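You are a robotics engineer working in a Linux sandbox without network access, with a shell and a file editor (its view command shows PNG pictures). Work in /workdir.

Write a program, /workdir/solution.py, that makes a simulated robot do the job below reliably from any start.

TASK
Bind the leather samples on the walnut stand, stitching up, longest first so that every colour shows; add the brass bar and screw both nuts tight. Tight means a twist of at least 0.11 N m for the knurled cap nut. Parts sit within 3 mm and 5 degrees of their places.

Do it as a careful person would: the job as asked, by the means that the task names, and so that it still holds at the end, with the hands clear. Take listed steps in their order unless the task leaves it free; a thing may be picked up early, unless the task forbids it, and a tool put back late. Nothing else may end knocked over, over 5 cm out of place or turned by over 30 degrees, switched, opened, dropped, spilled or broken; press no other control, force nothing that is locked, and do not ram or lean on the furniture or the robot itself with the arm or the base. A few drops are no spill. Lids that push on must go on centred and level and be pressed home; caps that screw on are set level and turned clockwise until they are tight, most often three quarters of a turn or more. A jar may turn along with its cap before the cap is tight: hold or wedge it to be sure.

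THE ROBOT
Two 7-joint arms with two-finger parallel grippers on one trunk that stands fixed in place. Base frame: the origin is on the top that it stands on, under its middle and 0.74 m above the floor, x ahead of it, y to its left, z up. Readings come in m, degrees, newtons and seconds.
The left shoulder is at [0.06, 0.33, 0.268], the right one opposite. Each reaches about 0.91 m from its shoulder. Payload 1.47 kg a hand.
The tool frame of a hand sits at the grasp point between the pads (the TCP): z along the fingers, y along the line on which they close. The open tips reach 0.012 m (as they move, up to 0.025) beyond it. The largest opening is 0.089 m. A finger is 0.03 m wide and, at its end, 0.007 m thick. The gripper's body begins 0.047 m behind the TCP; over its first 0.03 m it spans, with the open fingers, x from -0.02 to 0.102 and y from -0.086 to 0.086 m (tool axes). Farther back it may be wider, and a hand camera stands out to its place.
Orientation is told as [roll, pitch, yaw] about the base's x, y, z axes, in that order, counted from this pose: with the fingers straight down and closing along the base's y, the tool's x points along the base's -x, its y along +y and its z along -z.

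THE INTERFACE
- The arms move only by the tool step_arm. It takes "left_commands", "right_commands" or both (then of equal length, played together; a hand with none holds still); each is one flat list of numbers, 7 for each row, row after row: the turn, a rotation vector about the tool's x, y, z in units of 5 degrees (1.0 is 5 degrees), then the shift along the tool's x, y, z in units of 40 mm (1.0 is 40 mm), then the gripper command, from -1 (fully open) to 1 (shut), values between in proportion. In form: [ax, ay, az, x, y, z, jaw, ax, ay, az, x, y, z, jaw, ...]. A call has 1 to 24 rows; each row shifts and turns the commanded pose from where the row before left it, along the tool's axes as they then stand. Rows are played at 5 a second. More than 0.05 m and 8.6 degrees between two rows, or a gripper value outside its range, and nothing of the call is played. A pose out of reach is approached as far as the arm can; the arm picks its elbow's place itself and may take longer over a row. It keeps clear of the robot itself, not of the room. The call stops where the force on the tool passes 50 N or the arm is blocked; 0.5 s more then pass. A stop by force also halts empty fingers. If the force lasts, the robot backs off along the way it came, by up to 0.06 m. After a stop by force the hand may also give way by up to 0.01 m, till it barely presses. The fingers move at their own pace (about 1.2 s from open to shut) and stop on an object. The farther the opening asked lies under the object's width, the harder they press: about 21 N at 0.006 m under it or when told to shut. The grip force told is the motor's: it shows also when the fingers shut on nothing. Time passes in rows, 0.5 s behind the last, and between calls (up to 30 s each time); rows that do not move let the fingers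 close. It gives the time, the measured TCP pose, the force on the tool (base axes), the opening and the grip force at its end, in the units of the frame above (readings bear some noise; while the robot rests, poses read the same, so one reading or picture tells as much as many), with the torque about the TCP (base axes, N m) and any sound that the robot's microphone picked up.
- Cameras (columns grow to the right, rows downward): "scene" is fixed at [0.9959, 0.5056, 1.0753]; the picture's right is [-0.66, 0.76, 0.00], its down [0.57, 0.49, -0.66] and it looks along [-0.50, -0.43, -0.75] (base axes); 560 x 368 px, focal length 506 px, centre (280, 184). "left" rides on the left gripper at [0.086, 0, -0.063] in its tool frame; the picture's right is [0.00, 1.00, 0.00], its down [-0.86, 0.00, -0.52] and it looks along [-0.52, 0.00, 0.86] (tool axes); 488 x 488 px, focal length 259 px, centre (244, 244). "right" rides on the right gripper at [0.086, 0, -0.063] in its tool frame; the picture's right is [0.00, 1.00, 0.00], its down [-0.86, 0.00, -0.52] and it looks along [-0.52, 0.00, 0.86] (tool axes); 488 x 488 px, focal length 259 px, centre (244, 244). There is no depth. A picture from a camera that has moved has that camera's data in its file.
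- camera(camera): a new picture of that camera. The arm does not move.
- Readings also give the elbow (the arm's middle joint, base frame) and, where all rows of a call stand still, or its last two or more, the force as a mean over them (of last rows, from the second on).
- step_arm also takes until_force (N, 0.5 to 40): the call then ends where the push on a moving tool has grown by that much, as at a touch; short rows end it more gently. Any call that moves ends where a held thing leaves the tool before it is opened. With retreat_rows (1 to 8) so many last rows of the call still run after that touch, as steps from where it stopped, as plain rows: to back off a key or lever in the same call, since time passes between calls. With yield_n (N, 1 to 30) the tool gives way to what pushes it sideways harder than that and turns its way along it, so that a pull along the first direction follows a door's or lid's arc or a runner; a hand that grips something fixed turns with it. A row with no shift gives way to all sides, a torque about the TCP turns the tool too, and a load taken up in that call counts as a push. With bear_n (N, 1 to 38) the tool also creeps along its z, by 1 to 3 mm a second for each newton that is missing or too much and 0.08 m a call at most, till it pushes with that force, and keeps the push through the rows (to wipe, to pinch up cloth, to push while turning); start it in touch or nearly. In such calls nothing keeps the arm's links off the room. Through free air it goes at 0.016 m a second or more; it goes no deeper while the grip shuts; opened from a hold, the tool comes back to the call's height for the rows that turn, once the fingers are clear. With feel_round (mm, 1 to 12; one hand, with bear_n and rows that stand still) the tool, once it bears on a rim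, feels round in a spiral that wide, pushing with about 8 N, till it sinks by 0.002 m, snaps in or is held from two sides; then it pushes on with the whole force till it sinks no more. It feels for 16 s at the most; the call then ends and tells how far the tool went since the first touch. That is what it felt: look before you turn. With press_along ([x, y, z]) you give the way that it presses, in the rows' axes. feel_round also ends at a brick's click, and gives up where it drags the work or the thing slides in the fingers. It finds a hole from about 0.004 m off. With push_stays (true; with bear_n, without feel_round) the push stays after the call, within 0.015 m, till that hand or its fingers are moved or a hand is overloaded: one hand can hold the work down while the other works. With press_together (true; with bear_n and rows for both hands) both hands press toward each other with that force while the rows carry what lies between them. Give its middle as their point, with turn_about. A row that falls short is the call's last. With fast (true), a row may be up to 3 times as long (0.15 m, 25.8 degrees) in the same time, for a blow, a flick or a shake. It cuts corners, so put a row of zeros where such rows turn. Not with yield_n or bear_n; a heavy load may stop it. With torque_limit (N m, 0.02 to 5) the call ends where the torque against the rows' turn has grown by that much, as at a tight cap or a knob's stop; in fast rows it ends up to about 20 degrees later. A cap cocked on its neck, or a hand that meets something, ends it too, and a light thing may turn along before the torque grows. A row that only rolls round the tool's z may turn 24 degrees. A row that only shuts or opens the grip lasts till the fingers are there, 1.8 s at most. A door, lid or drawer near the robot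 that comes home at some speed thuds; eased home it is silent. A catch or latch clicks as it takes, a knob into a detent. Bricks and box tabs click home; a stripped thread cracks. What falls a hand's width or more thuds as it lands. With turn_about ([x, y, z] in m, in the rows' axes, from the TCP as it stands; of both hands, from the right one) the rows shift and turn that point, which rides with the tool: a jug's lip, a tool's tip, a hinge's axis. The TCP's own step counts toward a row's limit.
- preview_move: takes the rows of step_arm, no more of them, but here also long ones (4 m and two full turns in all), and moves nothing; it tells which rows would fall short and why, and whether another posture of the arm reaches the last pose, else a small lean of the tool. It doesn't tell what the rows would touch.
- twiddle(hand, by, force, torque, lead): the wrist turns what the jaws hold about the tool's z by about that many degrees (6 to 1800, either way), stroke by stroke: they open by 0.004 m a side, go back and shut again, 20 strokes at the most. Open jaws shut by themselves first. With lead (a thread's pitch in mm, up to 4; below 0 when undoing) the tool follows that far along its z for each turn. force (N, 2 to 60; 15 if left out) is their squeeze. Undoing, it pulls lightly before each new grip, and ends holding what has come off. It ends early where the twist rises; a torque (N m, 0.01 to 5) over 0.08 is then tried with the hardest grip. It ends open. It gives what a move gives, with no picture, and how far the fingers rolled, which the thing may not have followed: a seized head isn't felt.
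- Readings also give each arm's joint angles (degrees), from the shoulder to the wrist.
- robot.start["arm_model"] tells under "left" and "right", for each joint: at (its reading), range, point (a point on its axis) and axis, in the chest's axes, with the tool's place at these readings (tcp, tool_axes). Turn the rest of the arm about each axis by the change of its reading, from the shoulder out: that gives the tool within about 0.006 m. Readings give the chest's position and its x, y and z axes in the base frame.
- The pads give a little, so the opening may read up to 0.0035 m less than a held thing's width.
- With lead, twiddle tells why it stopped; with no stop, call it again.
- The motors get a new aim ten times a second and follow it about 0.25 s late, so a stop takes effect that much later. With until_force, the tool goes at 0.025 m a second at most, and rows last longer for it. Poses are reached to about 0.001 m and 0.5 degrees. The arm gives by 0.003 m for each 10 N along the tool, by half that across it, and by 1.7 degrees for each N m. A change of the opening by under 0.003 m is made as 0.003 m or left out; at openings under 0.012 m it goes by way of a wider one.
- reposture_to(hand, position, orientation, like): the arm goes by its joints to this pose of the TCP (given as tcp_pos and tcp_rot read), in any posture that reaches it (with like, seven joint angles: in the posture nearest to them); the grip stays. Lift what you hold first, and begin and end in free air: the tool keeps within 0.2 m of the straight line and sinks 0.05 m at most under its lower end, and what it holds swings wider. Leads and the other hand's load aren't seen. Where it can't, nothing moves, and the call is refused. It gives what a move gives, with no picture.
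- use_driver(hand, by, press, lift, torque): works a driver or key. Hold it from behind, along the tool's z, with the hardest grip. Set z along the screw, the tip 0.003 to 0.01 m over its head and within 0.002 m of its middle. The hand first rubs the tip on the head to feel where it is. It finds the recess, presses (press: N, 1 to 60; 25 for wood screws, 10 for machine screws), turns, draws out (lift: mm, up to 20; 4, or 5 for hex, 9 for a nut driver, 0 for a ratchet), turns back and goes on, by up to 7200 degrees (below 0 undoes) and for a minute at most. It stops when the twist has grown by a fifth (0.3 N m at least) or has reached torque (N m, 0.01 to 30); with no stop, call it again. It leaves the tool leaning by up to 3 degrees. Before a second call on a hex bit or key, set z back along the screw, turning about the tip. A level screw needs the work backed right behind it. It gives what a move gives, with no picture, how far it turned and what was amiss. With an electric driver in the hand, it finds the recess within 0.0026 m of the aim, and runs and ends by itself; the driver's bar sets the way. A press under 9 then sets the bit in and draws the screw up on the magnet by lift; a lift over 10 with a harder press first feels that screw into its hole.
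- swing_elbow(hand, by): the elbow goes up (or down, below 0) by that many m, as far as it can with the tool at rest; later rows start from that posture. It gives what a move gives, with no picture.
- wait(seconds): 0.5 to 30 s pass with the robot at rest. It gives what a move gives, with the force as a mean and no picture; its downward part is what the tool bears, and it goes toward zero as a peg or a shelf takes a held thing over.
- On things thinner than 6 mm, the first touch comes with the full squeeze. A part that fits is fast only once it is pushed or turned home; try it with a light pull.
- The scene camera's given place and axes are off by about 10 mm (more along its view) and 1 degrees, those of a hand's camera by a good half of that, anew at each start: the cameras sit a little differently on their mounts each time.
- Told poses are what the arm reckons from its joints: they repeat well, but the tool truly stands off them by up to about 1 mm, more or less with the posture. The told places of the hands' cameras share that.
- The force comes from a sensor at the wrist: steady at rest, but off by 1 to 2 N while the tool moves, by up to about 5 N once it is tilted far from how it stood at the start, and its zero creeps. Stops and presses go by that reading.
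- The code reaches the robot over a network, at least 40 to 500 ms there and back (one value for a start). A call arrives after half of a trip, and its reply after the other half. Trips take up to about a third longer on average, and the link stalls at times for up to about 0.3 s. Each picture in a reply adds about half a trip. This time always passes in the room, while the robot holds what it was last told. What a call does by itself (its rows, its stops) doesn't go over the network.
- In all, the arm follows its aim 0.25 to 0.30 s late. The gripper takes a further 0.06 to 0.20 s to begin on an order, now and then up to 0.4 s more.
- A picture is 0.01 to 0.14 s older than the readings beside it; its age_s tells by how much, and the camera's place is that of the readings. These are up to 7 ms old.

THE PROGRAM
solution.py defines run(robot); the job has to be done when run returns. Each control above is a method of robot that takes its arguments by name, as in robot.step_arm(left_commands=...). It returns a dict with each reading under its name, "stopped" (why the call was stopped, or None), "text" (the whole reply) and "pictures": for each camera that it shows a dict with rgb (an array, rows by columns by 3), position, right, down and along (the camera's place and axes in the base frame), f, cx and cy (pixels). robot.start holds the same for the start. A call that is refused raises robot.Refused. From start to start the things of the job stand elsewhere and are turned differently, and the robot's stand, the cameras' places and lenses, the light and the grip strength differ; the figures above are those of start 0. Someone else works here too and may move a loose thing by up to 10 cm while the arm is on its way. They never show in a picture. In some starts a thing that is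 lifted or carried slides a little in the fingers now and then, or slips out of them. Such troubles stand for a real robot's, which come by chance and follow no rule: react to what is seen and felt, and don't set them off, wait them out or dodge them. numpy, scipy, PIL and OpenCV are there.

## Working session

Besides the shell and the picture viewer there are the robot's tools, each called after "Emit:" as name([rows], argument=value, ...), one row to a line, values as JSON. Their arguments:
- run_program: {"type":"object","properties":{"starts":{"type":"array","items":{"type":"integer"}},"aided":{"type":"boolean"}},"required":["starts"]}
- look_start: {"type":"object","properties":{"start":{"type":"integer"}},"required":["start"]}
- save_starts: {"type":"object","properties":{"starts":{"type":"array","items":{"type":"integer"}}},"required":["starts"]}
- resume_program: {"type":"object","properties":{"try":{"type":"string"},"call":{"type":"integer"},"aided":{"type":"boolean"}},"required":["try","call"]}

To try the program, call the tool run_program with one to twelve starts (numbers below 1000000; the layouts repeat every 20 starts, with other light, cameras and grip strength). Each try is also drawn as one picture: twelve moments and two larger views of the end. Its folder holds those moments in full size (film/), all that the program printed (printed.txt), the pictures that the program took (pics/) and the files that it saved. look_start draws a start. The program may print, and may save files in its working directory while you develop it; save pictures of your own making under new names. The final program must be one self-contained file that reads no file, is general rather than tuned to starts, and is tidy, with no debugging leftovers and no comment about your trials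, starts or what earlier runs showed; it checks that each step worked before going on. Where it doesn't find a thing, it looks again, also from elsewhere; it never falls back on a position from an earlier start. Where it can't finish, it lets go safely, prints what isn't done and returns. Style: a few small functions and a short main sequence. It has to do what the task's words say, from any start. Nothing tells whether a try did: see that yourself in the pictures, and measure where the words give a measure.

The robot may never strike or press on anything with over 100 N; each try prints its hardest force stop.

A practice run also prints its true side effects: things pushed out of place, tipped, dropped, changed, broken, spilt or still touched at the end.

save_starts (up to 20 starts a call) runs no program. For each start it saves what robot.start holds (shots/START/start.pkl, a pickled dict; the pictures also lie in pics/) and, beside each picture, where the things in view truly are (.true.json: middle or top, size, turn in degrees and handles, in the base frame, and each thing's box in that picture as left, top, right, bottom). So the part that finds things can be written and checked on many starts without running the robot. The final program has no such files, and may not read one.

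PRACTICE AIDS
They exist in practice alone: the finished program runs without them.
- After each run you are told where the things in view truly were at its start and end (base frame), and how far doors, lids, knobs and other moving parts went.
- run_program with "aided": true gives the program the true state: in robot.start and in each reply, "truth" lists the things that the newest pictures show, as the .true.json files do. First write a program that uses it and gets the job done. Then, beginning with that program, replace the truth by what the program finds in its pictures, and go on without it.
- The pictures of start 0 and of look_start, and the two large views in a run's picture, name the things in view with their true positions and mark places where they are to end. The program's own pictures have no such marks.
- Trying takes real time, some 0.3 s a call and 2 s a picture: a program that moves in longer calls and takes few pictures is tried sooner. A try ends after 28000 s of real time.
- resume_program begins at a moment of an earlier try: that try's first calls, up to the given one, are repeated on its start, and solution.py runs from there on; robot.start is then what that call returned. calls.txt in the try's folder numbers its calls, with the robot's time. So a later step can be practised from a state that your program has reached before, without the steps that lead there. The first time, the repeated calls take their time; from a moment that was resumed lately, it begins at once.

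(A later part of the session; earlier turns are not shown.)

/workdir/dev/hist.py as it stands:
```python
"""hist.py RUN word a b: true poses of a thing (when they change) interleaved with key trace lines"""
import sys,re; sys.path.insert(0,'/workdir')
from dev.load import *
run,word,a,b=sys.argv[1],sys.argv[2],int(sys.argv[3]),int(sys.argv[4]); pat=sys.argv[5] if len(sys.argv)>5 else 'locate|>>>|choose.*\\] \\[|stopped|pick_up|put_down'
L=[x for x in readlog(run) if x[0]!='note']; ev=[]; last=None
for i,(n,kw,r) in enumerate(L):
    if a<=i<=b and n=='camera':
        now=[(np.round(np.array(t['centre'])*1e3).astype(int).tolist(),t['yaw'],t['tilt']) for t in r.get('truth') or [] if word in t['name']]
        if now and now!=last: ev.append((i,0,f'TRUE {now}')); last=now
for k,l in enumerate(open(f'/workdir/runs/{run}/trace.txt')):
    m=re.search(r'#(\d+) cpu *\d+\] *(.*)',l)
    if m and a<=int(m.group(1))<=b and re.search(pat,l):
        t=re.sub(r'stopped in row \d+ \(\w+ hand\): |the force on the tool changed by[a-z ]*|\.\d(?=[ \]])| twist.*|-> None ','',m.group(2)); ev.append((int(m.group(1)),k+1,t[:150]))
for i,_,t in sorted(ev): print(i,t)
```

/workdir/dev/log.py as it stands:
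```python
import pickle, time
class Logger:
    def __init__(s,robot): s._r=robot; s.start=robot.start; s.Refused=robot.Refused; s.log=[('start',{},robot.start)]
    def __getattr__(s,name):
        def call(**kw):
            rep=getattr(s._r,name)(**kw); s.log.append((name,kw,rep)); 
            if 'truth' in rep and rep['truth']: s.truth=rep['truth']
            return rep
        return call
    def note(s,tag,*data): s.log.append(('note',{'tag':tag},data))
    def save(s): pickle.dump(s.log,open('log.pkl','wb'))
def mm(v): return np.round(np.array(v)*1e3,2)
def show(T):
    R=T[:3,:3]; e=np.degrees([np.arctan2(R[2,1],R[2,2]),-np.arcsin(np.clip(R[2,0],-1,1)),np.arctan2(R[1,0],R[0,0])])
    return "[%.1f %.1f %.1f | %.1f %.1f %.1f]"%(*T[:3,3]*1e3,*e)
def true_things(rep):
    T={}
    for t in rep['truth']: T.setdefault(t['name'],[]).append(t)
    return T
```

```bash
cd /workdir; python dev/hist.py 040_start85 black 81 800 'locate|>>>|choose.*\] \[|stopped|pick_up|put_down|stitching|drag' | cut -c1-150 | head -70
```

```text
83 >>> Trouble: sample 1 slipped out of the fingers.
98 TRUE [([299, 118, 23], 90.0, 2)]
137 locate sample 1 @[236 118 23 | -0 -0 0]
137 drag . sample 1 @[236 118 23 | -0 -0 0]
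138 choose 1178 -> left 0.82 [287 118 48 | 180 0 -179] [287 98 46 | 180 0 -179]
142 stopped left [288 117 48 | -179 0 -179] goal [287 118 43 | 180 0 -179]
154 TRUE [([299, 98, 22], 90.0, 0)]
178 locate sample 1 @[236 98 23 | 0 -0 0]
179 choose 4 -> left 0.69 [291 98 38 | 180 0 -179] [271 63 38 | 180 -0 177]
184 stitching -> 1.957
184 pick_up -> False sample 1 @[236 98 21 | -176 -1 0]
184 locate sample 1 @[236 98 21 | -176 -1 0]
191 stitching -> 2.956
191 pick_up -> False sample 1 @[243 99 26 | 2 -1 1]
191 locate sample 1 @[243 99 26 | 2 -1 1]
192 choose 5 -> left 0.06 [298 100 43 | 177 1 -178] [271 63 38 | 180 -0 177]
197 stitching -> 1.605
197 pick_up -> False sample 1 @[236 98 20 | -177 -1 0]
197 locate sample 1 @[236 98 20 | -177 -1 0]
204 stitching -> 6.291
204 pick_up -> False sample 1 @[235 98 23 | -0 -1 1]
204 locate sample 1 @[235 98 23 | -0 -1 1]
205 choose 4 -> left 0.25 [290 99 40 | -179 1 -178] [271 63 38 | 180 -0 177]
210 stitching -> 1.972
210 pick_up -> False sample 1 @[236 98 21 | -179 -1 0]
210 >>> Trouble: sample 1 does not come to lie well.
259 locate sample 1 @[236 98 24 | -179 -1 0]
265 stitching -> 1.065
269 pick_up -> True sample 1
269 put_down .
275 stopped left [220 246 83 | 179 -60 -178] goal [221 246 78 | 179 -59 -178]
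276 locate sample 1 @[199 246 21 | -0 -0 1]
281 choose 6 -> right 0.00 [254 247 36 | -180 0 -179] [271 63 39 | 180 -0 177]
287 TRUE [([232, 246, 19], -98.0, 180)]
287 stitching -> 1.351
287 >>> Trouble: sample 1 is not where it was.
337 locate sample 1 @[170 254 21 | 0 -0 -7]
343 choose 3 -> right 0.00 [225 247 36 | 180 0 172] [271 63 39 | 180 -0 177]
348 stitching -> 1.125
348 pick_up -> False sample 1 @[170 254 15 | 180 -0 -7]
348 locate sample 1 @[170 254 16 | 180 -0 -7]
355 stitching -> 1.549
359 pick_up -> True sample 1
359 put_down .
367 stopped right [189 247 89 | 179 -44 -179] goal [188 246 84 | 179 -45 -179]
368 locate sample 1 @[199 246 21 | -0 -0 1]
369 choose 6 -> right 0.00 [254 247 36 | -180 0 -179] [271 63 39 | 180 -0 177]
374 TRUE [([112, 225, 12], 91.0, 173)]
374 stitching -> 0.826
374 >>> Trouble: sample 1 is not where it was.
449 locate sample 1 @[173 226 21 | 0 6 -178]
472 drag . sample 1 @[173 226 21 | 0 6 -178]
473 choose 261 -> left 4.70 [118 185 41 | 180 -40 -178] [118 195 41 | 180 -40 -178]
489 TRUE [([111, 229, 12], 93.0, 173)]
513 locate sample 1 @[173 231 22 | -0 7 -177]
533 drag . sample 1 @[173 231 22 | -0 7 -177]
535 choose 108 -> left 6.21 [119 189 42 | 180 -40 -177] [119 199 42 | 180 -40 -177]
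553 TRUE [([111, 232, 12], 95.0, 173)]
577 locate sample 1 @[171 237 20 | -0 6 -175]
583 stitching -> 1.780
583 pick_up -> False sample 1 @[172 236 15 | -179 6 -175]
583 locate sample 1 @[172 236 15 | -179 6 -175]
597 stitching -> 1.084
601 pick_up -> True sample 1
601 put_down .
609 locate sample 1 @[199 246 21 | -0 -0 0]
610 choose 6 -> right 0.00 [254 247 36 | -180 0 -179] [271 63 39 | 180 -0 177]
616 TRUE [([406, 250, 24], 91.0, 180)]
616 stitching -> 0.679
616 >>> Trouble: sample 1 is not where it was.
```

```bash
cd /workdir; python dev/hist.py 040_start87 black 81 300 'locate|>>>|choose.*\] \[|stopped|pick_up|put_down|stitching|drag|hover|refit' | cut -c1-130 | head -36; echo; python dev/hist.py 040_start91 'red l' 113 720 'locate|>>>|choose.*\] \[|stopped|pick_up|put_down' | cut -c1-130 | head -64
```

```text
81 pick_up -> True sample 1
85 >>> Trouble: sample 1 slipped out of the fingers.
100 TRUE [([263, 116, 23], 91.0, 2)]
124 refit -> ([167 69 -0 | 0 0 0], 0.635)
124 refit -> ([295 245 -0 | -0 -0 -0], 0.689)
124 refit -> ([257 -113 -0 | 0 -0 1], 0.718)
124 refit -> ([125 -34 20 | 0 -0 1], 0.864)
124 refit -> ([128 -199 20 | -0 -0 1], 0.845)
124 refit -> ([165 163 20 | -0 -0 -0], 0.680)
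124 refit -> ([127 -116 20 | -0 -0 1], 0.850)
124 refit -> ([297 -113 20 | 0 -0 1], 0.834)
124 refit -> ([345 163 21 | 0 -0 0], 0.851)
124 refit -> ([319 -194 20 | 0 -0 1], 0.825)
124 refit -> ([325 -30 21 | -0 -0 1], 0.811)
124 refit -> ([375 245 21 | -0 -0 0], 0.833)
133 refit -> ([167 69 23 | 0 0 -0], 0.212)
140 refit -> ([168 68 21 | 0 0 0], 0.268)
169 locate sample 1 @[324 118 23 | -0 0 -179]
170 choose 1 -> left 3.36 [313 118 38 | -180 -0 0] [178 69 38 | 180 -0 -179]
175 refit -> ([326 117 24 | -0 -0 -179], 0.512)
175 stitching -> 9.600
179 pick_up -> True sample 1
185 TRUE [([262, 70, 103], -90.0, 3)]
185 refit -> ([195 69 105 | -0 0 0], 0.356)
185 refit -> ([167 69 0 | 0 0 0], 0.688)
185 hover -> [180 69 41 | 179 0 -179]
189 stopped left [180 69 111 | 179 0 -179] goal [180 69 104 | 179 0 -179]
194 TRUE [([264, 69, 104], -90.0, 2)]
194 refit -> ([198 68 105 | -0 -0 -0], 0.396)
194 refit -> ([167 68 -0 | 0 0 0], 0.711)
194 hover -> [180 69 41 | 179 0 179]
198 stopped left [180 68 111 | 179 0 179] goal [180 69 104 | 179 0 179]
203 refit -> ([198 69 105 | -1 -0 0], 0.495)
203 refit -> ([167 69 0 | 0 0 0], 0.693)
203 hover -> [180 68 42 | 178 0 179]
207 stopped left [181 68 111 | 178 0 179] goal [181 68 105 | 178 0 179]

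115 >>> Trouble: sample 2 slipped out of the fingers.
129 TRUE [([244, -28, 9], 88.0, 10)]
165 locate sample 2 @[187 -25 9 | -10 -0 -1]
166 choose 229 -> left 4.30 [233 -15 33 | 180 0 178] [213 -14 32 | 180 0 178]
170 stopped left [233 -15 33 | -179 0 178] goal [233 -15 28 | 180 0 178]
182 TRUE [([228, -30, 9], 91.0, 11)]
206 locate sample 2 @[171 -30 10 | -11 -1 1]
207 choose 313 -> left 4.39 [238 -17 33 | 180 0 -179] [258 -16 33 | 180 0 -179]
211 stopped left [238 -17 33 | 180 -0 -179] goal [238 -17 28 | 180 0 -179]
224 TRUE [([249, -32, 9], 93.0, 14)]
248 locate sample 2 @[192 -34 11 | -13 -0 2]
249 choose 302 -> left 5.80 [248 -31 33 | 180 0 -87] [239 -28 32 | 180 0 -87]
253 stopped left [248 -31 38 | 179 -0 -87] goal [248 -31 28 | 180 0 -87]
266 TRUE [([241, -30, 9], 90.0, 11)]
290 locate sample 2 @[185 -30 10 | -11 -0 0]
291 choose 314 -> left 5.63 [252 -17 33 | 180 0 -179] [262 -19 33 | 180 0 -179]
295 stopped left [252 -17 34 | -179 -0 -179] goal [252 -17 28 | 180 0 -179]
308 TRUE [([250, -35, 9], 94.0, 15)]
332 locate sample 2 @[194 -38 11 | -14 0 4]
333 choose 613 -> left 1.96 [249 -22 32 | 180 0 -130] [244 -52 41 | 180 0 -130]
337 stopped left [249 -22 35 | 180 0 -130] goal [249 -22 27 | 180 0 -130]
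350 TRUE [([246, -54, 9], 97.0, 14)]
374 locate sample 2 @[190 -59 11 | -14 -0 6]
375 choose 1119 -> left 2.83 [233 -42 33 | 180 0 -173] [245 -70 42 | 180 0 -173]
379 stopped left [233 -42 33 | -179 -0 -173] goal [233 -42 28 | 180 0 -173]
392 TRUE [([254, -74, 9], 97.0, 15)]
416 >>> Trouble: sample 2 does not come to lie well.
462 locate sample 2 @[197 -79 11 | -14 0 6]
463 choose 1179 -> left 3.03 [241 -62 32 | 180 0 6] [216 -94 41 | 180 0 6]
467 stopped left [241 -62 33 | -179 0 6] goal [241 -62 27 | 180 0 6]
479 TRUE [([234, -97, 9], 100.0, 15)]
503 locate sample 2 @[177 -106 11 | -14 0 10]
504 choose 1178 -> left 1.37 [220 -86 32 | 180 0 -170] [225 -37 25 | 180 0 -170]
508 stopped left [221 -86 33 | -179 -0 -170] goal [220 -86 27 | 180 0 -170]
521 TRUE [([239, -51, 3], 101.0, 0)]
545 locate sample 2 @[183 -61 5 | 0 -0 10]
546 choose 6 -> left 0.69 [237 -51 20 | 180 0 -169] [220 46 44 | 180 -0 177]
555 pick_up -> True sample 2
560 TRUE [([251, 46, 104], 88.0, 0)]
566 stopped left [221 46 47 | 179 0 177] goal [220 46 44 | 179 0 177]
572 TRUE [([222, 46, 27], 88.0, 0)]
572 locate sample 3 @[200 -310 21 | 0 -0 10]
573 choose 3 -> left 2.00 [250 -301 36 | 180 0 -169] [216 46 49 | 180 -0 177]
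576 stopped left None [250 -301 91 | 179 0 -170] goal [250 -301 66 | 180 0 -169]
576 >>> Trouble: the left arm did not get through.
615 locate sample 3 @[200 -311 21 | 0 -0 10]
616 choose 3 -> left 2.00 [250 -302 36 | 180 0 -169] [216 47 48 | 180 -0 177]
623 stopped left [250 -303 46 | -179 -0 -169] goal [251 -301 36 | -180 -0 -169]
623 >>> Trouble: something is in the way of the fingers at sample 3.
661 locate sample 3 @[200 -311 21 | -0 0 10]
662 choose 3 -> left 2.00 [250 -302 36 | -180 -0 -169] [216 47 48 | 180 -0 177]
669 stopped left [250 -302 46 | -179 0 -169] goal [250 -301 36 | -180 0 -169]
669 >>> Trouble: something is in the way of the fingers at sample 3.
707 locate sample 3 @[200 -310 21 | -0 -0 10]
708 choose 3 -> left 2.00 [250 -301 36 | -180 0 -169] [216 47 49 | 180 -0 177]
708 >>> Trouble: sample 3 is out of reach.
```

```bash
cd /workdir; P='locate|>>>|choose.* [1-9][0-9]* -> (left|right) [0-9]|stitching|put_down'; python dev/hist.py 040_start80 green 370 830 "$P" | cut -c1-112 | sed 's/sample /s/;s/choose //' | head -60; echo; python dev/hist.py 040_start89 brown 420 700 "$P" | cut -c1-112 | sed 's/sample /s/;s/choose //'| head -34
```

```text
377 TRUE [([229, -165, 17], 89.0, 12)]
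385 2 -> left 0.00 [414 65 113 | 180 0 -178]
389 locate s4 @[192 159 21 | 0 -0 0]
395 6 -> right 0.00 [238 160 36 | 180 0 -179] [273 62 52 | 180 0 -178]
401 stitching -> 35.167
418 2 -> right 0.00 [403 66 115 | 180 0 -178]
422 locate s5 @[189 -163 17 | -11 -1 -0]
423 1056 -> right 1.56 [240 -152 40 | 180 0 179] [257 -162 42 | 180 0 179]
442 TRUE [([247, -169, 17], 92.0, 15)]
466 locate s5 @[206 -169 19 | -14 0 1]
467 1175 -> left 1.64 [257 -155 40 | 180 0 -178] [238 -161 41 | 180 0 -178]
484 TRUE [([228, -170, 17], 92.0, 15)]
508 locate s5 @[188 -170 19 | -15 -0 1]
509 1152 -> left 1.68 [239 -157 40 | 180 0 -178] [234 -176 41 | 180 0 -178]
526 TRUE [([224, -188, 19], 93.0, 0)]
550 locate s5 @[184 -189 21 | 0 -0 2]
551 6 -> left 0.00 [224 -187 36 | 180 0 -177] [268 63 58 | 180 0 -178]
556 stitching -> 17.696
564 >>> Trouble: s5 slipped out of the fingers.
578 TRUE [([286, -49, 7], -95.0, 172)]
603 2 -> left 0.00 [392 66 114 | 180 0 -178]
609 2 -> left 0.00 [392 66 134 | 180 0 -178]
613 locate s5 @[246 -44 9 | -7 -0 -5]
614 3 -> left 0.92 [285 -46 25 | -172 0 175] [268 63 58 | 180 0 -178]
619 stitching -> 1.496
619 locate s5 @[245 -45 3 | 172 -0 -4]
620 4 -> left 14.39 [332 -50 23 | 172 -0 -4]
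625 stitching -> 1.783
629 put_down .
630 111 -> left 13.79 [306 -109 115 | 179 -60 2]
635 locate s5 @[262 -112 21 | -0 0 -177]
636 6 -> left 0.00 [222 -113 36 | -180 -0 2] [268 63 58 | 180 0 -178]
641 TRUE [([317, -106, 17], -89.0, 173)]
641 stitching -> 1.300
641 >>> Trouble: s5 is not where it was.
680 2 -> left 0.00 [392 66 115 | 180 0 -178]
686 2 -> left 0.00 [392 66 135 | 180 0 -178]
690 locate s5 @[277 -106 21 | 0 -0 0]
691 6 -> left 0.00 [317 -105 36 | 180 0 -179] [268 63 59 | 180 0 -178]
696 stitching -> 1.477
696 locate s5 @[277 -106 19 | -180 7 0]
697 96 -> left 10.77 [305 -106 32 | 180 8 -179]
702 stitching -> 1.143
706 put_down .
707 109 -> left 12.28 [167 -116 86 | 179 -59 -177]
712 locate s5 @[262 -112 21 | -0 0 -177]
713 6 -> left 0.00 [222 -113 36 | -180 -0 2] [268 63 59 | 180 0 -178]
718 TRUE [([110, -120, 7], -86.0, 176)]
718 stitching -> 1.384
718 >>> Trouble: s5 is not where it was.
757 2 -> left 0.00 [392 66 114 | 180 0 -178]
763 2 -> left 0.00 [392 66 134 | 180 0 -178]
767 locate s5 @[70 -121 6 | -0 -4 3]
768 5 -> left 0.09 [108 -119 24 | -179 4 -176] [268 63 58 | 180 0 -178]
773 stitching -> 1.174
773 locate s5 @[70 -121 0 | -179 -4 3]
774 76 -> left 12.64 [118 -118 23 | 179 -55 -176]
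778 stitching -> 1.177
782 put_down .
783 115 -> left 9.56 [212 242 74 | 179 45 0]

428 TRUE [([209, 116, 7], -85.0, 172)]
452 locate s4 @[163 112 9 | 8 -0 4]
453 3 -> left 2.20 [165 110 25 | 171 0 -175] [248 45 54 | 180 -0 -179]
460 stitching -> 1.227
460 locate s4 @[163 112 4 | -172 -0 4]
468 2 -> right 14.59 [174 110 23 | -172 -0 4]
475 stitching -> 1.512
479 put_down .
480 100 -> right 14.04 [134 178 109 | 179 59 -1]
485 locate s4 @[265 174 21 | 0 0 178]
486 6 -> right 0.00 [220 175 36 | 180 -0 -1] [292 46 54 | 180 -0 -179]
491 TRUE [([109, 180, 12], -93.0, 171)]
491 stitching -> 0.687
491 >>> Trouble: s4 is not where it was.
530 2 -> left 0.00 [281 45 115 | -180 0 0]
537 2 -> left 0.00 [281 45 135 | -180 0 0]
541 locate s4 @[65 182 8 | 1 -8 -2]
542 88 -> left 0.81 [113 179 31 | 178 -36 178]
547 stitching -> 1.184
547 locate s4 @[64 182 2 | -179 -8 -3]
553 89 -> right 10.55 [115 179 27 | -179 21 -2]
560 stitching -> 1.542
564 put_down .
565 62 -> right 12.29 [160 178 86 | -179 -44 177]
571 locate s4 @[174 177 21 | -0 -0 -1]
572 6 -> right 0.00 [220 176 36 | -180 0 178] [292 46 54 | 180 -0 -179]
577 TRUE [([104, 168, 12], 91.0, 171)]
577 stitching -> 0.769
577 >>> Trouble: s4 is not where it was.
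618 2 -> left 0.00 [282 46 115 | 180 0 0]
625 2 -> left 0.00 [282 46 135 | 180 0 0]
630 189 -> left 1.53 [246 140 65 | 180 -40 -150]
636 68 -> left 1.53 [216 254 65 | 180 -40 180]
646 33 -> right 1.60 [154 94 81 | 180 -20 150]
```

```bash
cd /workdir && ls && wc -l src/*.py && cat mk.sh && cat /tmp/sub.py
```

```text
dev
m.png
m2.png
mk.sh
pics
runs
shots
solution.py
src
src_v1
src_v2
src_v3
src_v4
src_v5
src_v6
start0
tab.py
tr.sh
trf.sh
  164 src/a_geom.py
   75 src/b_shapes.py
  121 src/c_view.py
  230 src/d_arm.py
  133 src/e_find.py
  107 src/f_brass.py
  143 src/g_parts.py
  227 src/h_bench.py
  410 src/i_job.py
 1610 total
#!/bin/bash
# dev build: ./mk.sh [extra files]; final build: ./mk.sh final
cd /workdir
if [ "$1" = final ]; then cat src/*.py > solution.py; else cat src/*.py dev/log.py dev/trace.py "$@" > solution.py; fi
python -c "import solution" && rm -f trace.txt
def sub(f,a,b):
    p='/workdir/src/'+[x for x in __import__('os').listdir('/workdir/src') if x.startswith(f)][0]; s=open(p).read()
    assert s.count(a)==1,(f,s.count(a),a[:60]); open(p,'w').write(s.replace(a,b))
def cut(f,a,z,b):
    p='/workdir/src/'+[x for x in __import__('os').listdir('/workdir/src') if x.startswith(f)][0]; s=open(p).read()
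    assert s.count(a)==1,(f,s.count(a),a[:60]); i=s.index(a); j=s.index(z,i) if z else len(s); open(p,'w').write(s[:i]+b+s[j:])
```

```bash
cd /workdir && cat src/i_job.py
```

```text
# ---------------------------------------------------------------- picking up and putting down

def inspect_spots(bench, part):
    """Takes a close look at each brass-coloured spot, the likeliest first, until one turns out to be the part."""
    for spot in sorted(bench.spots, key=lambda spot: (spot.frame[2, 3] > 0.035, abs(2 * spot.half.max() - part.size) // 0.015)):
        found = part.sightings(bench.look_round(spot.frame[:3, 3], part.size), spot.frame[:3, 3])
        part.frame, _ = best(sighting for sighting in found if bench.sunk(part, sighting[0]) < 0.007)
        if part.frame is not None:
            return bench.spots.remove(min(bench.spots, key=lambda other: distance(other.frame, part.box().frame)))


def locate(bench, part):
    """Makes sure of where the part lies; a sample that is missing is looked for all round where it was last."""
    if part.frame is None and isinstance(part, Sample):
        bench.find_samples(bench.look_round(part.near, 0.14, count=4), [part])
    elif part.frame is None:
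        inspect_spots(bench, part)
    if part.frame is None:
        raise Trouble(f"{part.name} is not to be seen")
    depth = bench.sunk(part, part.frame)
    if -0.004 < depth < 0.007 and tilt(part.frame) % 179 < 2:
        part.frame = shift(z=depth + 0.0005 * isinstance(part, Nut)) @ part.frame


def backed(tool):
    """The pose from which the fingers go down round a part."""
    return shift(*0.03 * unit((0, 0, 1) - tool[2, 1] * tool[:3, 1])) @ tool


def lift_needed(bench, part, hold):
    """How much higher the hand has to stay to close on the part without touching anything else."""
    tool, core = part.frame @ hold.pose, part.box(-0.6 * part.body.half * abs(hold.pose[:3, 1]))
    gape = part.gape(hold.width)
    hand = [box for opening in {gape, max(gape - 0.03, hold.width), hold.width} for box in hand_boxes(tool, opening)]
    return max(0, headroom(hand, bench.things(part) + OUT_OF_BOUNDS + [core], 0.0008))


def grasps(bench, part, holds):
    """Those of the holds that the part's neighbours allow, with their full cost."""
    for hold in holds:
        tool = part.frame @ hold.pose
        if tilt(tool @ DOWN) < 62 and abs(tool[2, 1]) < 0.6:
            lift = lift_needed(bench, part, hold)
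            pad = Box(tool, (-0.0135, 0.0135), (0, 0), (0, finger_reach(hold.width)))
            if headroom([pad], [part.box(-part.rounding)]) > lift + 0.0013:
                astray = headroom(hand_boxes(tool, hold.width), MARGINS) > 0
                yield hold._replace(cost=hold.cost + 300 * lift + tilt(tool @ DOWN) / 45 + 2 * astray)


def plans_to_bind(bench, part):
    """Grasps from which the part can go straight to its place; a nut is first squeezed crosswise to centre it."""
    found = [[hold] for hold in grasps(bench, part, [hold for hold in part.holds() if hold.pitch == 0 and part.suits(hold)])]
    if isinstance(part, Nut):
        found = [[first, hold] for (first,), (hold,) in itertools.product(found, found) if abs(first.pose[:3, 1] @ hold.pose[:3, 1]) < 0.1]
    return [(holds[-1].cost, [part.frame @ hold.pose for hold in holds] + [part.seat(bench.stand, holds[-1].pose)], holds) for holds in found]


def plans_to_shift(bench, part):
    """Grasps from which the part can be put down elsewhere, the more nearly upright the better."""
    return [(hold.cost + max(0, hold.pitch - 60, -15 - hold.pitch) / 10, [part.frame @ hold.pose], [hold])
            for hold in grasps(bench, part, part.holds())]


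def squeeze(bench, part, hold):
    """Goes down round the part and closes the fingers on it."""
    arm, tool = bench.arm, shift(z=min(lift_needed(bench, part, hold), 0.015)) @ part.frame @ hold.pose
    if arm.move(backed(tool)):
        arm.lower(tool, force=6, step=0.01)
    if distance(arm.tool, tool) > 0.003:
        raise Trouble(f"something is in the way of the fingers at {part.name}")
    if not arm.clasp(hold.width):
        raise Trouble(f"the fingers did not close on {part.name}")
    off_middle = (inv(arm.tool) @ part.box().frame)[1, 3]
    part.frame = shift(*-off_middle * arm.tool[:3, 1]) @ part.frame


def pick_up(bench, part, holds):
    """Takes the part, unless a last look shows that it lies otherwise than was thought."""
    arm, thought = bench.arm, part.frame
    bench.travel(backed(part.frame @ holds[0].pose), part.gape(holds[0].width))
    if not part.follow(arm.look().behind(bench.stack())):
        part.frame = None
        raise Trouble(f"{part.name} is not where it was")
    if distance(part.frame, thought) > 0.006 or np.linalg.norm(turn_between(part.frame, thought)) > 5:
        return False
    part.misses += 1
    for hold, following in zip(holds, holds[1:]):
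        squeeze(bench, part, hold)
        arm.release()
        arm.back_off()
        bench.travel(backed(part.frame @ following.pose), part.gape(following.width))
    squeeze(bench, part, holds[-1])
    arm.load, arm.held = part, inv(arm.tool) @ part.frame
    part.frame, part.misses, part.slid = None, 0, ()
    arm.back_off()
    return True


def crowding(bench, part, frame):
    """How closely things stand round the part at this frame, from 0 (nothing near) to 3 (no room)."""
    return sum(headroom([part.body.moved(frame, room * SIDEWAYS)], bench.things(part)) > 0.001 for room in (0.003, 0.015, 0.03))


def rests(bench, part):
    """The upright poses in which the part can lie on a free pedestal or, if it is of brass, on a board."""
    if isinstance(part, Sample):
        places = [box.frame @ shift(*box.half * (along, 0, 1)) @ turn(z=yaw)
                  for board in bench.boards for box in board.pedestals() for along in (-0.3, 0.3) for yaw in (0, 180)]
    else:
        places = [board.frame @ shift(x, y, BOARD_THICK) @ turn(z=yaw) for board in bench.boards
                  for x in (0.02, 0.06, 0.1) for y in (-0.04, 0.04, 0.07) for yaw in range(0, 360, 30)]
    for place in places:
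        frame = place @ shift(z=part.body.half[2]) @ inv(part.body.frame)
        if (crowded := crowding(bench, part, frame)) < 3:
            yield crowded + 5 * distance(place, MID_TABLE), frame


def put_down(bench):
    """Lays what the hand holds on a free place, tipped no more than the hold demands."""
    arm, part, plans = bench.arm, bench.arm.load, []
    for (cost, rest), tip in itertools.product(rests(bench, part), range(-165, 181, 15)):
        frame = rest @ turn(*tip * arm.held[1, :3])
        if tilt(frame @ inv(arm.held) @ DOWN) < 62:
            upright, tipped = part.body.moved(rest).corners(), part.body.moved(frame).corners()
            foot = tipped[:, 2] < tipped[:, 2].min() + 0.001
            frame = shift(*(upright - tipped)[foot].mean(0)[:2], upright[:, 2].min() - tipped[:, 2].min()) @ frame
            tool = frame @ inv(arm.held)
            if bench.is_free(tool, arm.span, -0.001):
                plans.append((cost + abs(tip) / 10 + tilt(tool @ DOWN) / 60, [tool], rest))
    plan = bench.choose(plans, arm.span)
    if not plan:
        raise Trouble(f"there is no place to put {part.name} down")
    bench.travel(shift(z=0.012) @ plan[1][0])
    arm.lower(shift(z=-0.006) @ plan[1][0])
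    arm.release()
    if isinstance(part, Sample):
        part.frame = plan[2]
    else:
        bench.spots.insert(0, part.body.moved(plan[2], 0.005 * SIDEWAYS))


def settled(box, things):
    """The box as it comes to lie on the things, its middle as low as they let it."""
    def slanted(slant):
        return box.moved(shift(*box.frame[:3, 3]) @ turn(*slant) @ shift(*-box.frame[:3, 3]))

    lowest_lie = minimize(lambda slant: headroom([slanted(slant)], things), (0, 0), method="Nelder-Mead",
                          options={"initial_simplex": [(0, 0), (5, 2), (-2, 5)], "xatol": 0.5})
    return slanted(lowest_lie.x).moved(shift(z=lowest_lie.fun))


def course(bench, part, middle, bearing):
    """The poses that the part's middle takes, step by step, when it is slid this way until something stops it."""
    things, step = bench.things() + OUT_OF_BOUNDS + MARGINS, 0.005 * turn(z=bearing)[:2, 0]
    box = settled(part.body.moved(middle @ inv(part.body.frame), -0.003 * SIDEWAYS), things)
    for _ in range(40):
        yield box.frame
        face = box.frame[:3, abs(box.frame[2, :3]).argmax()]
        box = box.moved(shift(*step, max(0, -step @ face[:2] / face[2])))
        if headroom([box], things) > 0.0015 or (box.frame[:2, 3] > np.maximum(SAFE_FROM_EDGE, middle[:2, 3] + 1e-4)).any():
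            return
        box = settled(box, things)


def awkwardness(bench, part, middle):
    """How hard the part would be to pick up, with some room to spare, if its middle came to lie so."""
    part = copy.copy(part)
    part.frame = middle @ inv(part.body.frame)
    roomy = (hold._replace(width=hold.width + 0.008) for hold in part.holds() if hold.pitch == 0)
    choices = len(list(itertools.islice(grasps(bench, part, roomy), 6)))
    remote = 2 * distance(middle, MID_TABLE) + 15 * max(0, 0.2 - np.linalg.norm(from_foot(middle)))
    return (3 + 60 * middle[2, 3]) / (1 + choices) + remote + incline(middle) / 60


def slides(bench, part, middle, bearing):
    """The ways to slide the part in this direction: their cost, the fingers' first and last pose, their path and whether they bear down."""
    starts = [(incline(middle) / 25, tool, True) for tool in part.presses(middle)] + [(0.8, tool, False) for tool in part.pushes(middle, bearing)]
    frames, free, found = [], range(len(starts)), {}
    for frame in course(bench, part, middle, bearing):
        frames.append(frame)
        ways = [shift(*(frame - frames[0])[:3, 3]) for frame in frames]
        climb, level = max(way[2, 3] for way in ways), shift(*ways[-1][:2, 3])
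        if len(ways) % 2:
            free = [k for k in free if (starts[k][2] or climb < 0.0015) and bench.is_free((ways[-1] if starts[k][2] else level) @ starts[k][1], 0, 0)]
        if not free:
            break
        if len(ways) % 2 and len(ways) > 1:
            cost = awkwardness(bench, part, frame) + 4 * abs(distance(level, HERE) - 0.02) + 60 * climb
            found.update({k: (cost, ways if starts[k][2] else [HERE, level]) for k in free if k not in found or cost < found[k][0]})
    again = sum(max(0, 1.5 - abs(wrap(bearing - earlier)) / 40) for earlier in part.slid)
    for k, (cost, ways) in found.items():
        extra, tool, bears = starts[k]
        yield cost + extra + again + tilt(tool @ DOWN) / 80, [tool, ways[-1] @ tool], ways, bears


def drag(bench, part):
    """Slides a part that the fingers cannot get round to where they can, bearing on it or pushing it, and looks for it anew."""
    middle, part.frame, part.misses = part.box().frame, None, 0
    walls = [bench.stand] + [board.frame for board in bench.boards]
    bearings = [*heading(middle) + np.arange(0, 360, 15), *(heading(wall) + back for wall in walls for back in (0, 180))]
    plan = bench.choose([way for bearing in bearings for way in slides(bench, part, middle, bearing)], 0.001)
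    if not plan:
        raise Trouble(f"{part.name} is out of reach")
    arm, (_, (start, _), ways, bears) = bench.arm, plan
    bench.travel(shift(z=0.025) @ start, 0.001)
    arm.lower(shift(z=-0.005 * bears) @ start, step=0.005)
    options = {"bear_n": 4, "press_along": (-start[2, :3]).tolist()} if bears else {"until_force": 6}
    arm.move(*(way @ arm.aim for way in ways[1:]), step=0.004, **options)
    part.near = (ways[-1] @ middle)[:3, 3]
    part.slid += (np.degrees(np.arctan2(*ways[-1][1::-1, 3])),)
    arm.back_off()
    bench.park()
    bench.survey()


def fetch(bench, part):
    """Picks the part up; if it lies badly, it is first laid out better."""
    for _ in range(6):
        locate(bench, part)
        opening = part.gape(max(width for _, _, width in part.anchors))
        direct = bench.choose(plans_to_bind(bench, part), opening)
        plan = direct or bench.choose(plans_to_shift(bench, part), opening)
        if not plan or part.misses > 1:
            drag(bench, part)
        elif pick_up(bench, part, plan[2]):
            if direct:
                return
            put_down(bench)
    raise Trouble(f"{part.name} does not come to lie well")


# ---------------------------------------------------------------- binding

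NUDGES = 0.001 * np.array([(0, 0), (0, 0), (1, 0), (-1, 0), (0.5, 1), (-0.5, -1), (-0.5, 1), (0.5, -1)])


def hover(bench):
    """Holds the load just before the posts and measures the stand, and a plate in the fingers, in one picture."""
    arm, part = bench.arm, bench.arm.load
    seat = part.seat(bench.stand, inv(arm.held))
    bench.travel(shift(*-0.03 * seat[:2, 0], POST_TOP + 0.018 - part.place[2, 3]) @ seat)
    view = arm.look()
    if isinstance(part, Plate):
        arm.held = inv(view.tool) @ part.in_fingers(view, view.tool @ arm.held)
    bench.refit_stand(view)
    return part.seat(bench.stand, inv(arm.held))


def thread(bench, plate):
    """Lowers the held plate over the posts and lets go once it is down."""
    arm, over_posts = bench.arm, POST_TOP + plate.thick - plate.place[2, 3]
    for nudge in NUDGES:
        seat = shift(*nudge) @ hover(bench)
        arm.settle(shift(z=over_posts + 0.002) @ seat)
        if arm.lower(shift(z=over_posts - 0.006) @ seat) and arm.lower(shift(z=0.006) @ seat, force=6, step=0.01):
            arm.lower(shift(z=-0.003) @ seat)
        elif plate is bench.bar:
            arm.feel_round(3)
        arm.check_load()
        if (arm.tool - seat)[2, 3] < 0.008:
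            return arm.release()
    raise Trouble(f"{plate.name} does not go over the posts")


def shows_in_place(bench, plate):
    """Looks at the stand, a second time if need be, to see whether the plate lies on top of the stack."""
    for height in (0.115, 0.135):
        tools = [bench.stand @ shift(plate.end) @ turn(z=yaw) @ shift(0.07, 0, height) @ DOWN for yaw in (0, 180)]
        plan = bench.choose([(0, [tool]) for tool in tools], FULLY_OPEN)
        if plan and plate.is_on(bench.stand, bench.look_from(plan[1][0]), bench.posts()):
            return True
    return False


def feels_in_place(bench, part):
    """Goes down round the place of the bar or of a nut and tells whether the fingers close on it there."""
    plan = bench.choose([(0, [part.seat(bench.stand, part.grip)])], part.across + PLAY)
    if not plan:
        return False
    bench.travel(backed(plan[1][0]), part.across + PLAY)
    bench.refit_stand(bench.arm.look())
    found = bench.arm.lower(part.seat(bench.stand, part.grip), force=6, step=0.01) and bench.arm.clasp(part.across)
    bench.arm.release()
    return found


def bind(bench, plate):
    if not (plate.tried and shows_in_place(bench, plate) and (plate is not bench.bar or feels_in_place(bench, plate))):
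        fetch(bench, plate)
        plate.tried = True
        thread(bench, plate)
        if not shows_in_place(bench, plate):
            raise Trouble(f"{plate.name} does not show on the stack")
    plate.frame = None
    bench.bound.append(plate)


def touch_post(arm, above):
    """Lowers the held nut from this pose until it touches; tells at what height."""
    arm.settle(above)
    arm.lower(shift(z=-0.018) @ above)
    arm.check_load()
    return arm.tool[2, 3]


def start_nut(bench, nut):
    """Feels for the post's top beside the bore, then for the place where the nut sinks over it."""
    arm = bench.arm
    for nudge in ((0, 0), (0.003, 0), (-0.003, 0), (0, 0.003)):
        seat = shift(*nudge) @ hover(bench)
        post = seat[2, 3] + POST_TOP - nut.place[2, 3]
        top = touch_post(arm, shift(*0.0035 * seat[:2, 1], post + 0.007 - seat[2, 3]) @ seat)
        arm.move(shift(z=0.003) @ arm.aim)
        top = max(top, touch_post(arm, shift(z=top + 0.003 - seat[2, 3]) @ seat))
        if top < post - 0.006:
            raise Trouble("the post is not where it seemed")
        if top - arm.tool[2, 3] < 0.003:
            arm.feel_round(4)
        arm.check_load()
        if 0.003 <= top - arm.tool[2, 3] < 0.007 and np.hypot(*(arm.tool - seat)[:2, 3]) < 0.009:
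            nut.turned = 0
            return
        arm.move(shift(z=top + 0.008 - arm.aim[2, 3]) @ arm.aim, step=0.005)
    raise Trouble(f"{nut.name} does not go onto its post")


def stroke(arm, nut, goal):
    """Grips the nut and turns it toward the goal; tells whether the twist against that rose far enough."""
    idle, start = arm.twist, arm.tool
    if not arm.clasp(nut.size):
        raise Trouble(f"{nut.name} fell off its post")
    arm.move(goal, torque_limit=FIRM)
    nut.turned += turn_between(start, arm.tool)[2]
    return arm.has_hold() and ("torque" in (arm.stopped or "") or abs(arm.twist - idle) > TIGHT)


def tighten(bench, nut):
    """Runs the nut down stroke by stroke, until it has twice in a row resisted with more than the twist asked for."""
    arm, seat, firm = bench.arm, nut.seat(bench.stand, nut.grip), 0
    middle = pose(seat[:3, :3], arm.tool[:3, 3]) @ turn(z=arm.sense * (arm.winding(seat) - 75))
    for _ in range(45):
        firm = firm + 1 if stroke(arm, nut, middle @ turn(z=STROKE / 2)) else 0
        arm.grip(nut.size + 0.009)
        arm.load = None
        if firm == 2:
            break
        if arm.elbow[0] < WALL + 0.1:
            arm.raise_elbow()
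        middle = middle @ shift(z=min(THREAD_PITCH * STROKE / 360, (middle - seat)[2, 3]))
        arm.move(middle @ turn(z=-STROKE / 2))
    else:
        raise Trouble(f"{nut.name} does not get tight")
    if nut.turned < 900:
        arm.use("twiddle", by=-nut.turned - 360, lead=-1000 * THREAD_PITCH)
        arm.load = nut
        raise Trouble(f"{nut.name} jams high on its post")


def fasten(bench, nut):
    if not (nut.tried and feels_in_place(bench, nut)):
        fetch(bench, nut)
        nut.tried = True
        start_nut(bench, nut)
    tighten(bench, nut)
    bench.bound.append(nut)


# ---------------------------------------------------------------- the job

def let_go(bench):
    """Puts down what the hand still holds and parks the arm."""
    arm = bench.arm
    arm.rest()
    if not (arm.load and arm.has_hold()):
        arm.load = None
        arm.grip(arm.opening + PLAY)
    arm.back_off()
    if arm.load:
        put_down(bench)
    bench.park()


def persist(bench, step, *arguments):
    """Does a step; after trouble it lets go, looks at everything afresh and tries again."""
    for attempt in range(10):
        bench.doubt = min(attempt / 2, 1.5)
        try:
            if attempt:
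                let_go(bench)
            if attempt or not bench.boards:
                bench.survey()
            return step(bench, *arguments)
        except Trouble as trouble:
            reason = trouble
            print(f"Trouble: {reason}.")
    raise reason


def run(robot):
    bench = Bench(robot)
    try:
        for arm in bench.arms[::-1]:
            arm.reposture()
        for part in bench.parts:
            persist(bench, fasten if isinstance(part, Nut) else bind, part)
        print("The samples are bound and both nuts are tight.")
    except Trouble:
        print("Not done:", ", ".join(part.name for part in bench.parts if part not in bench.bound))
    with contextlib.suppress(Trouble):
        let_go(bench)
```

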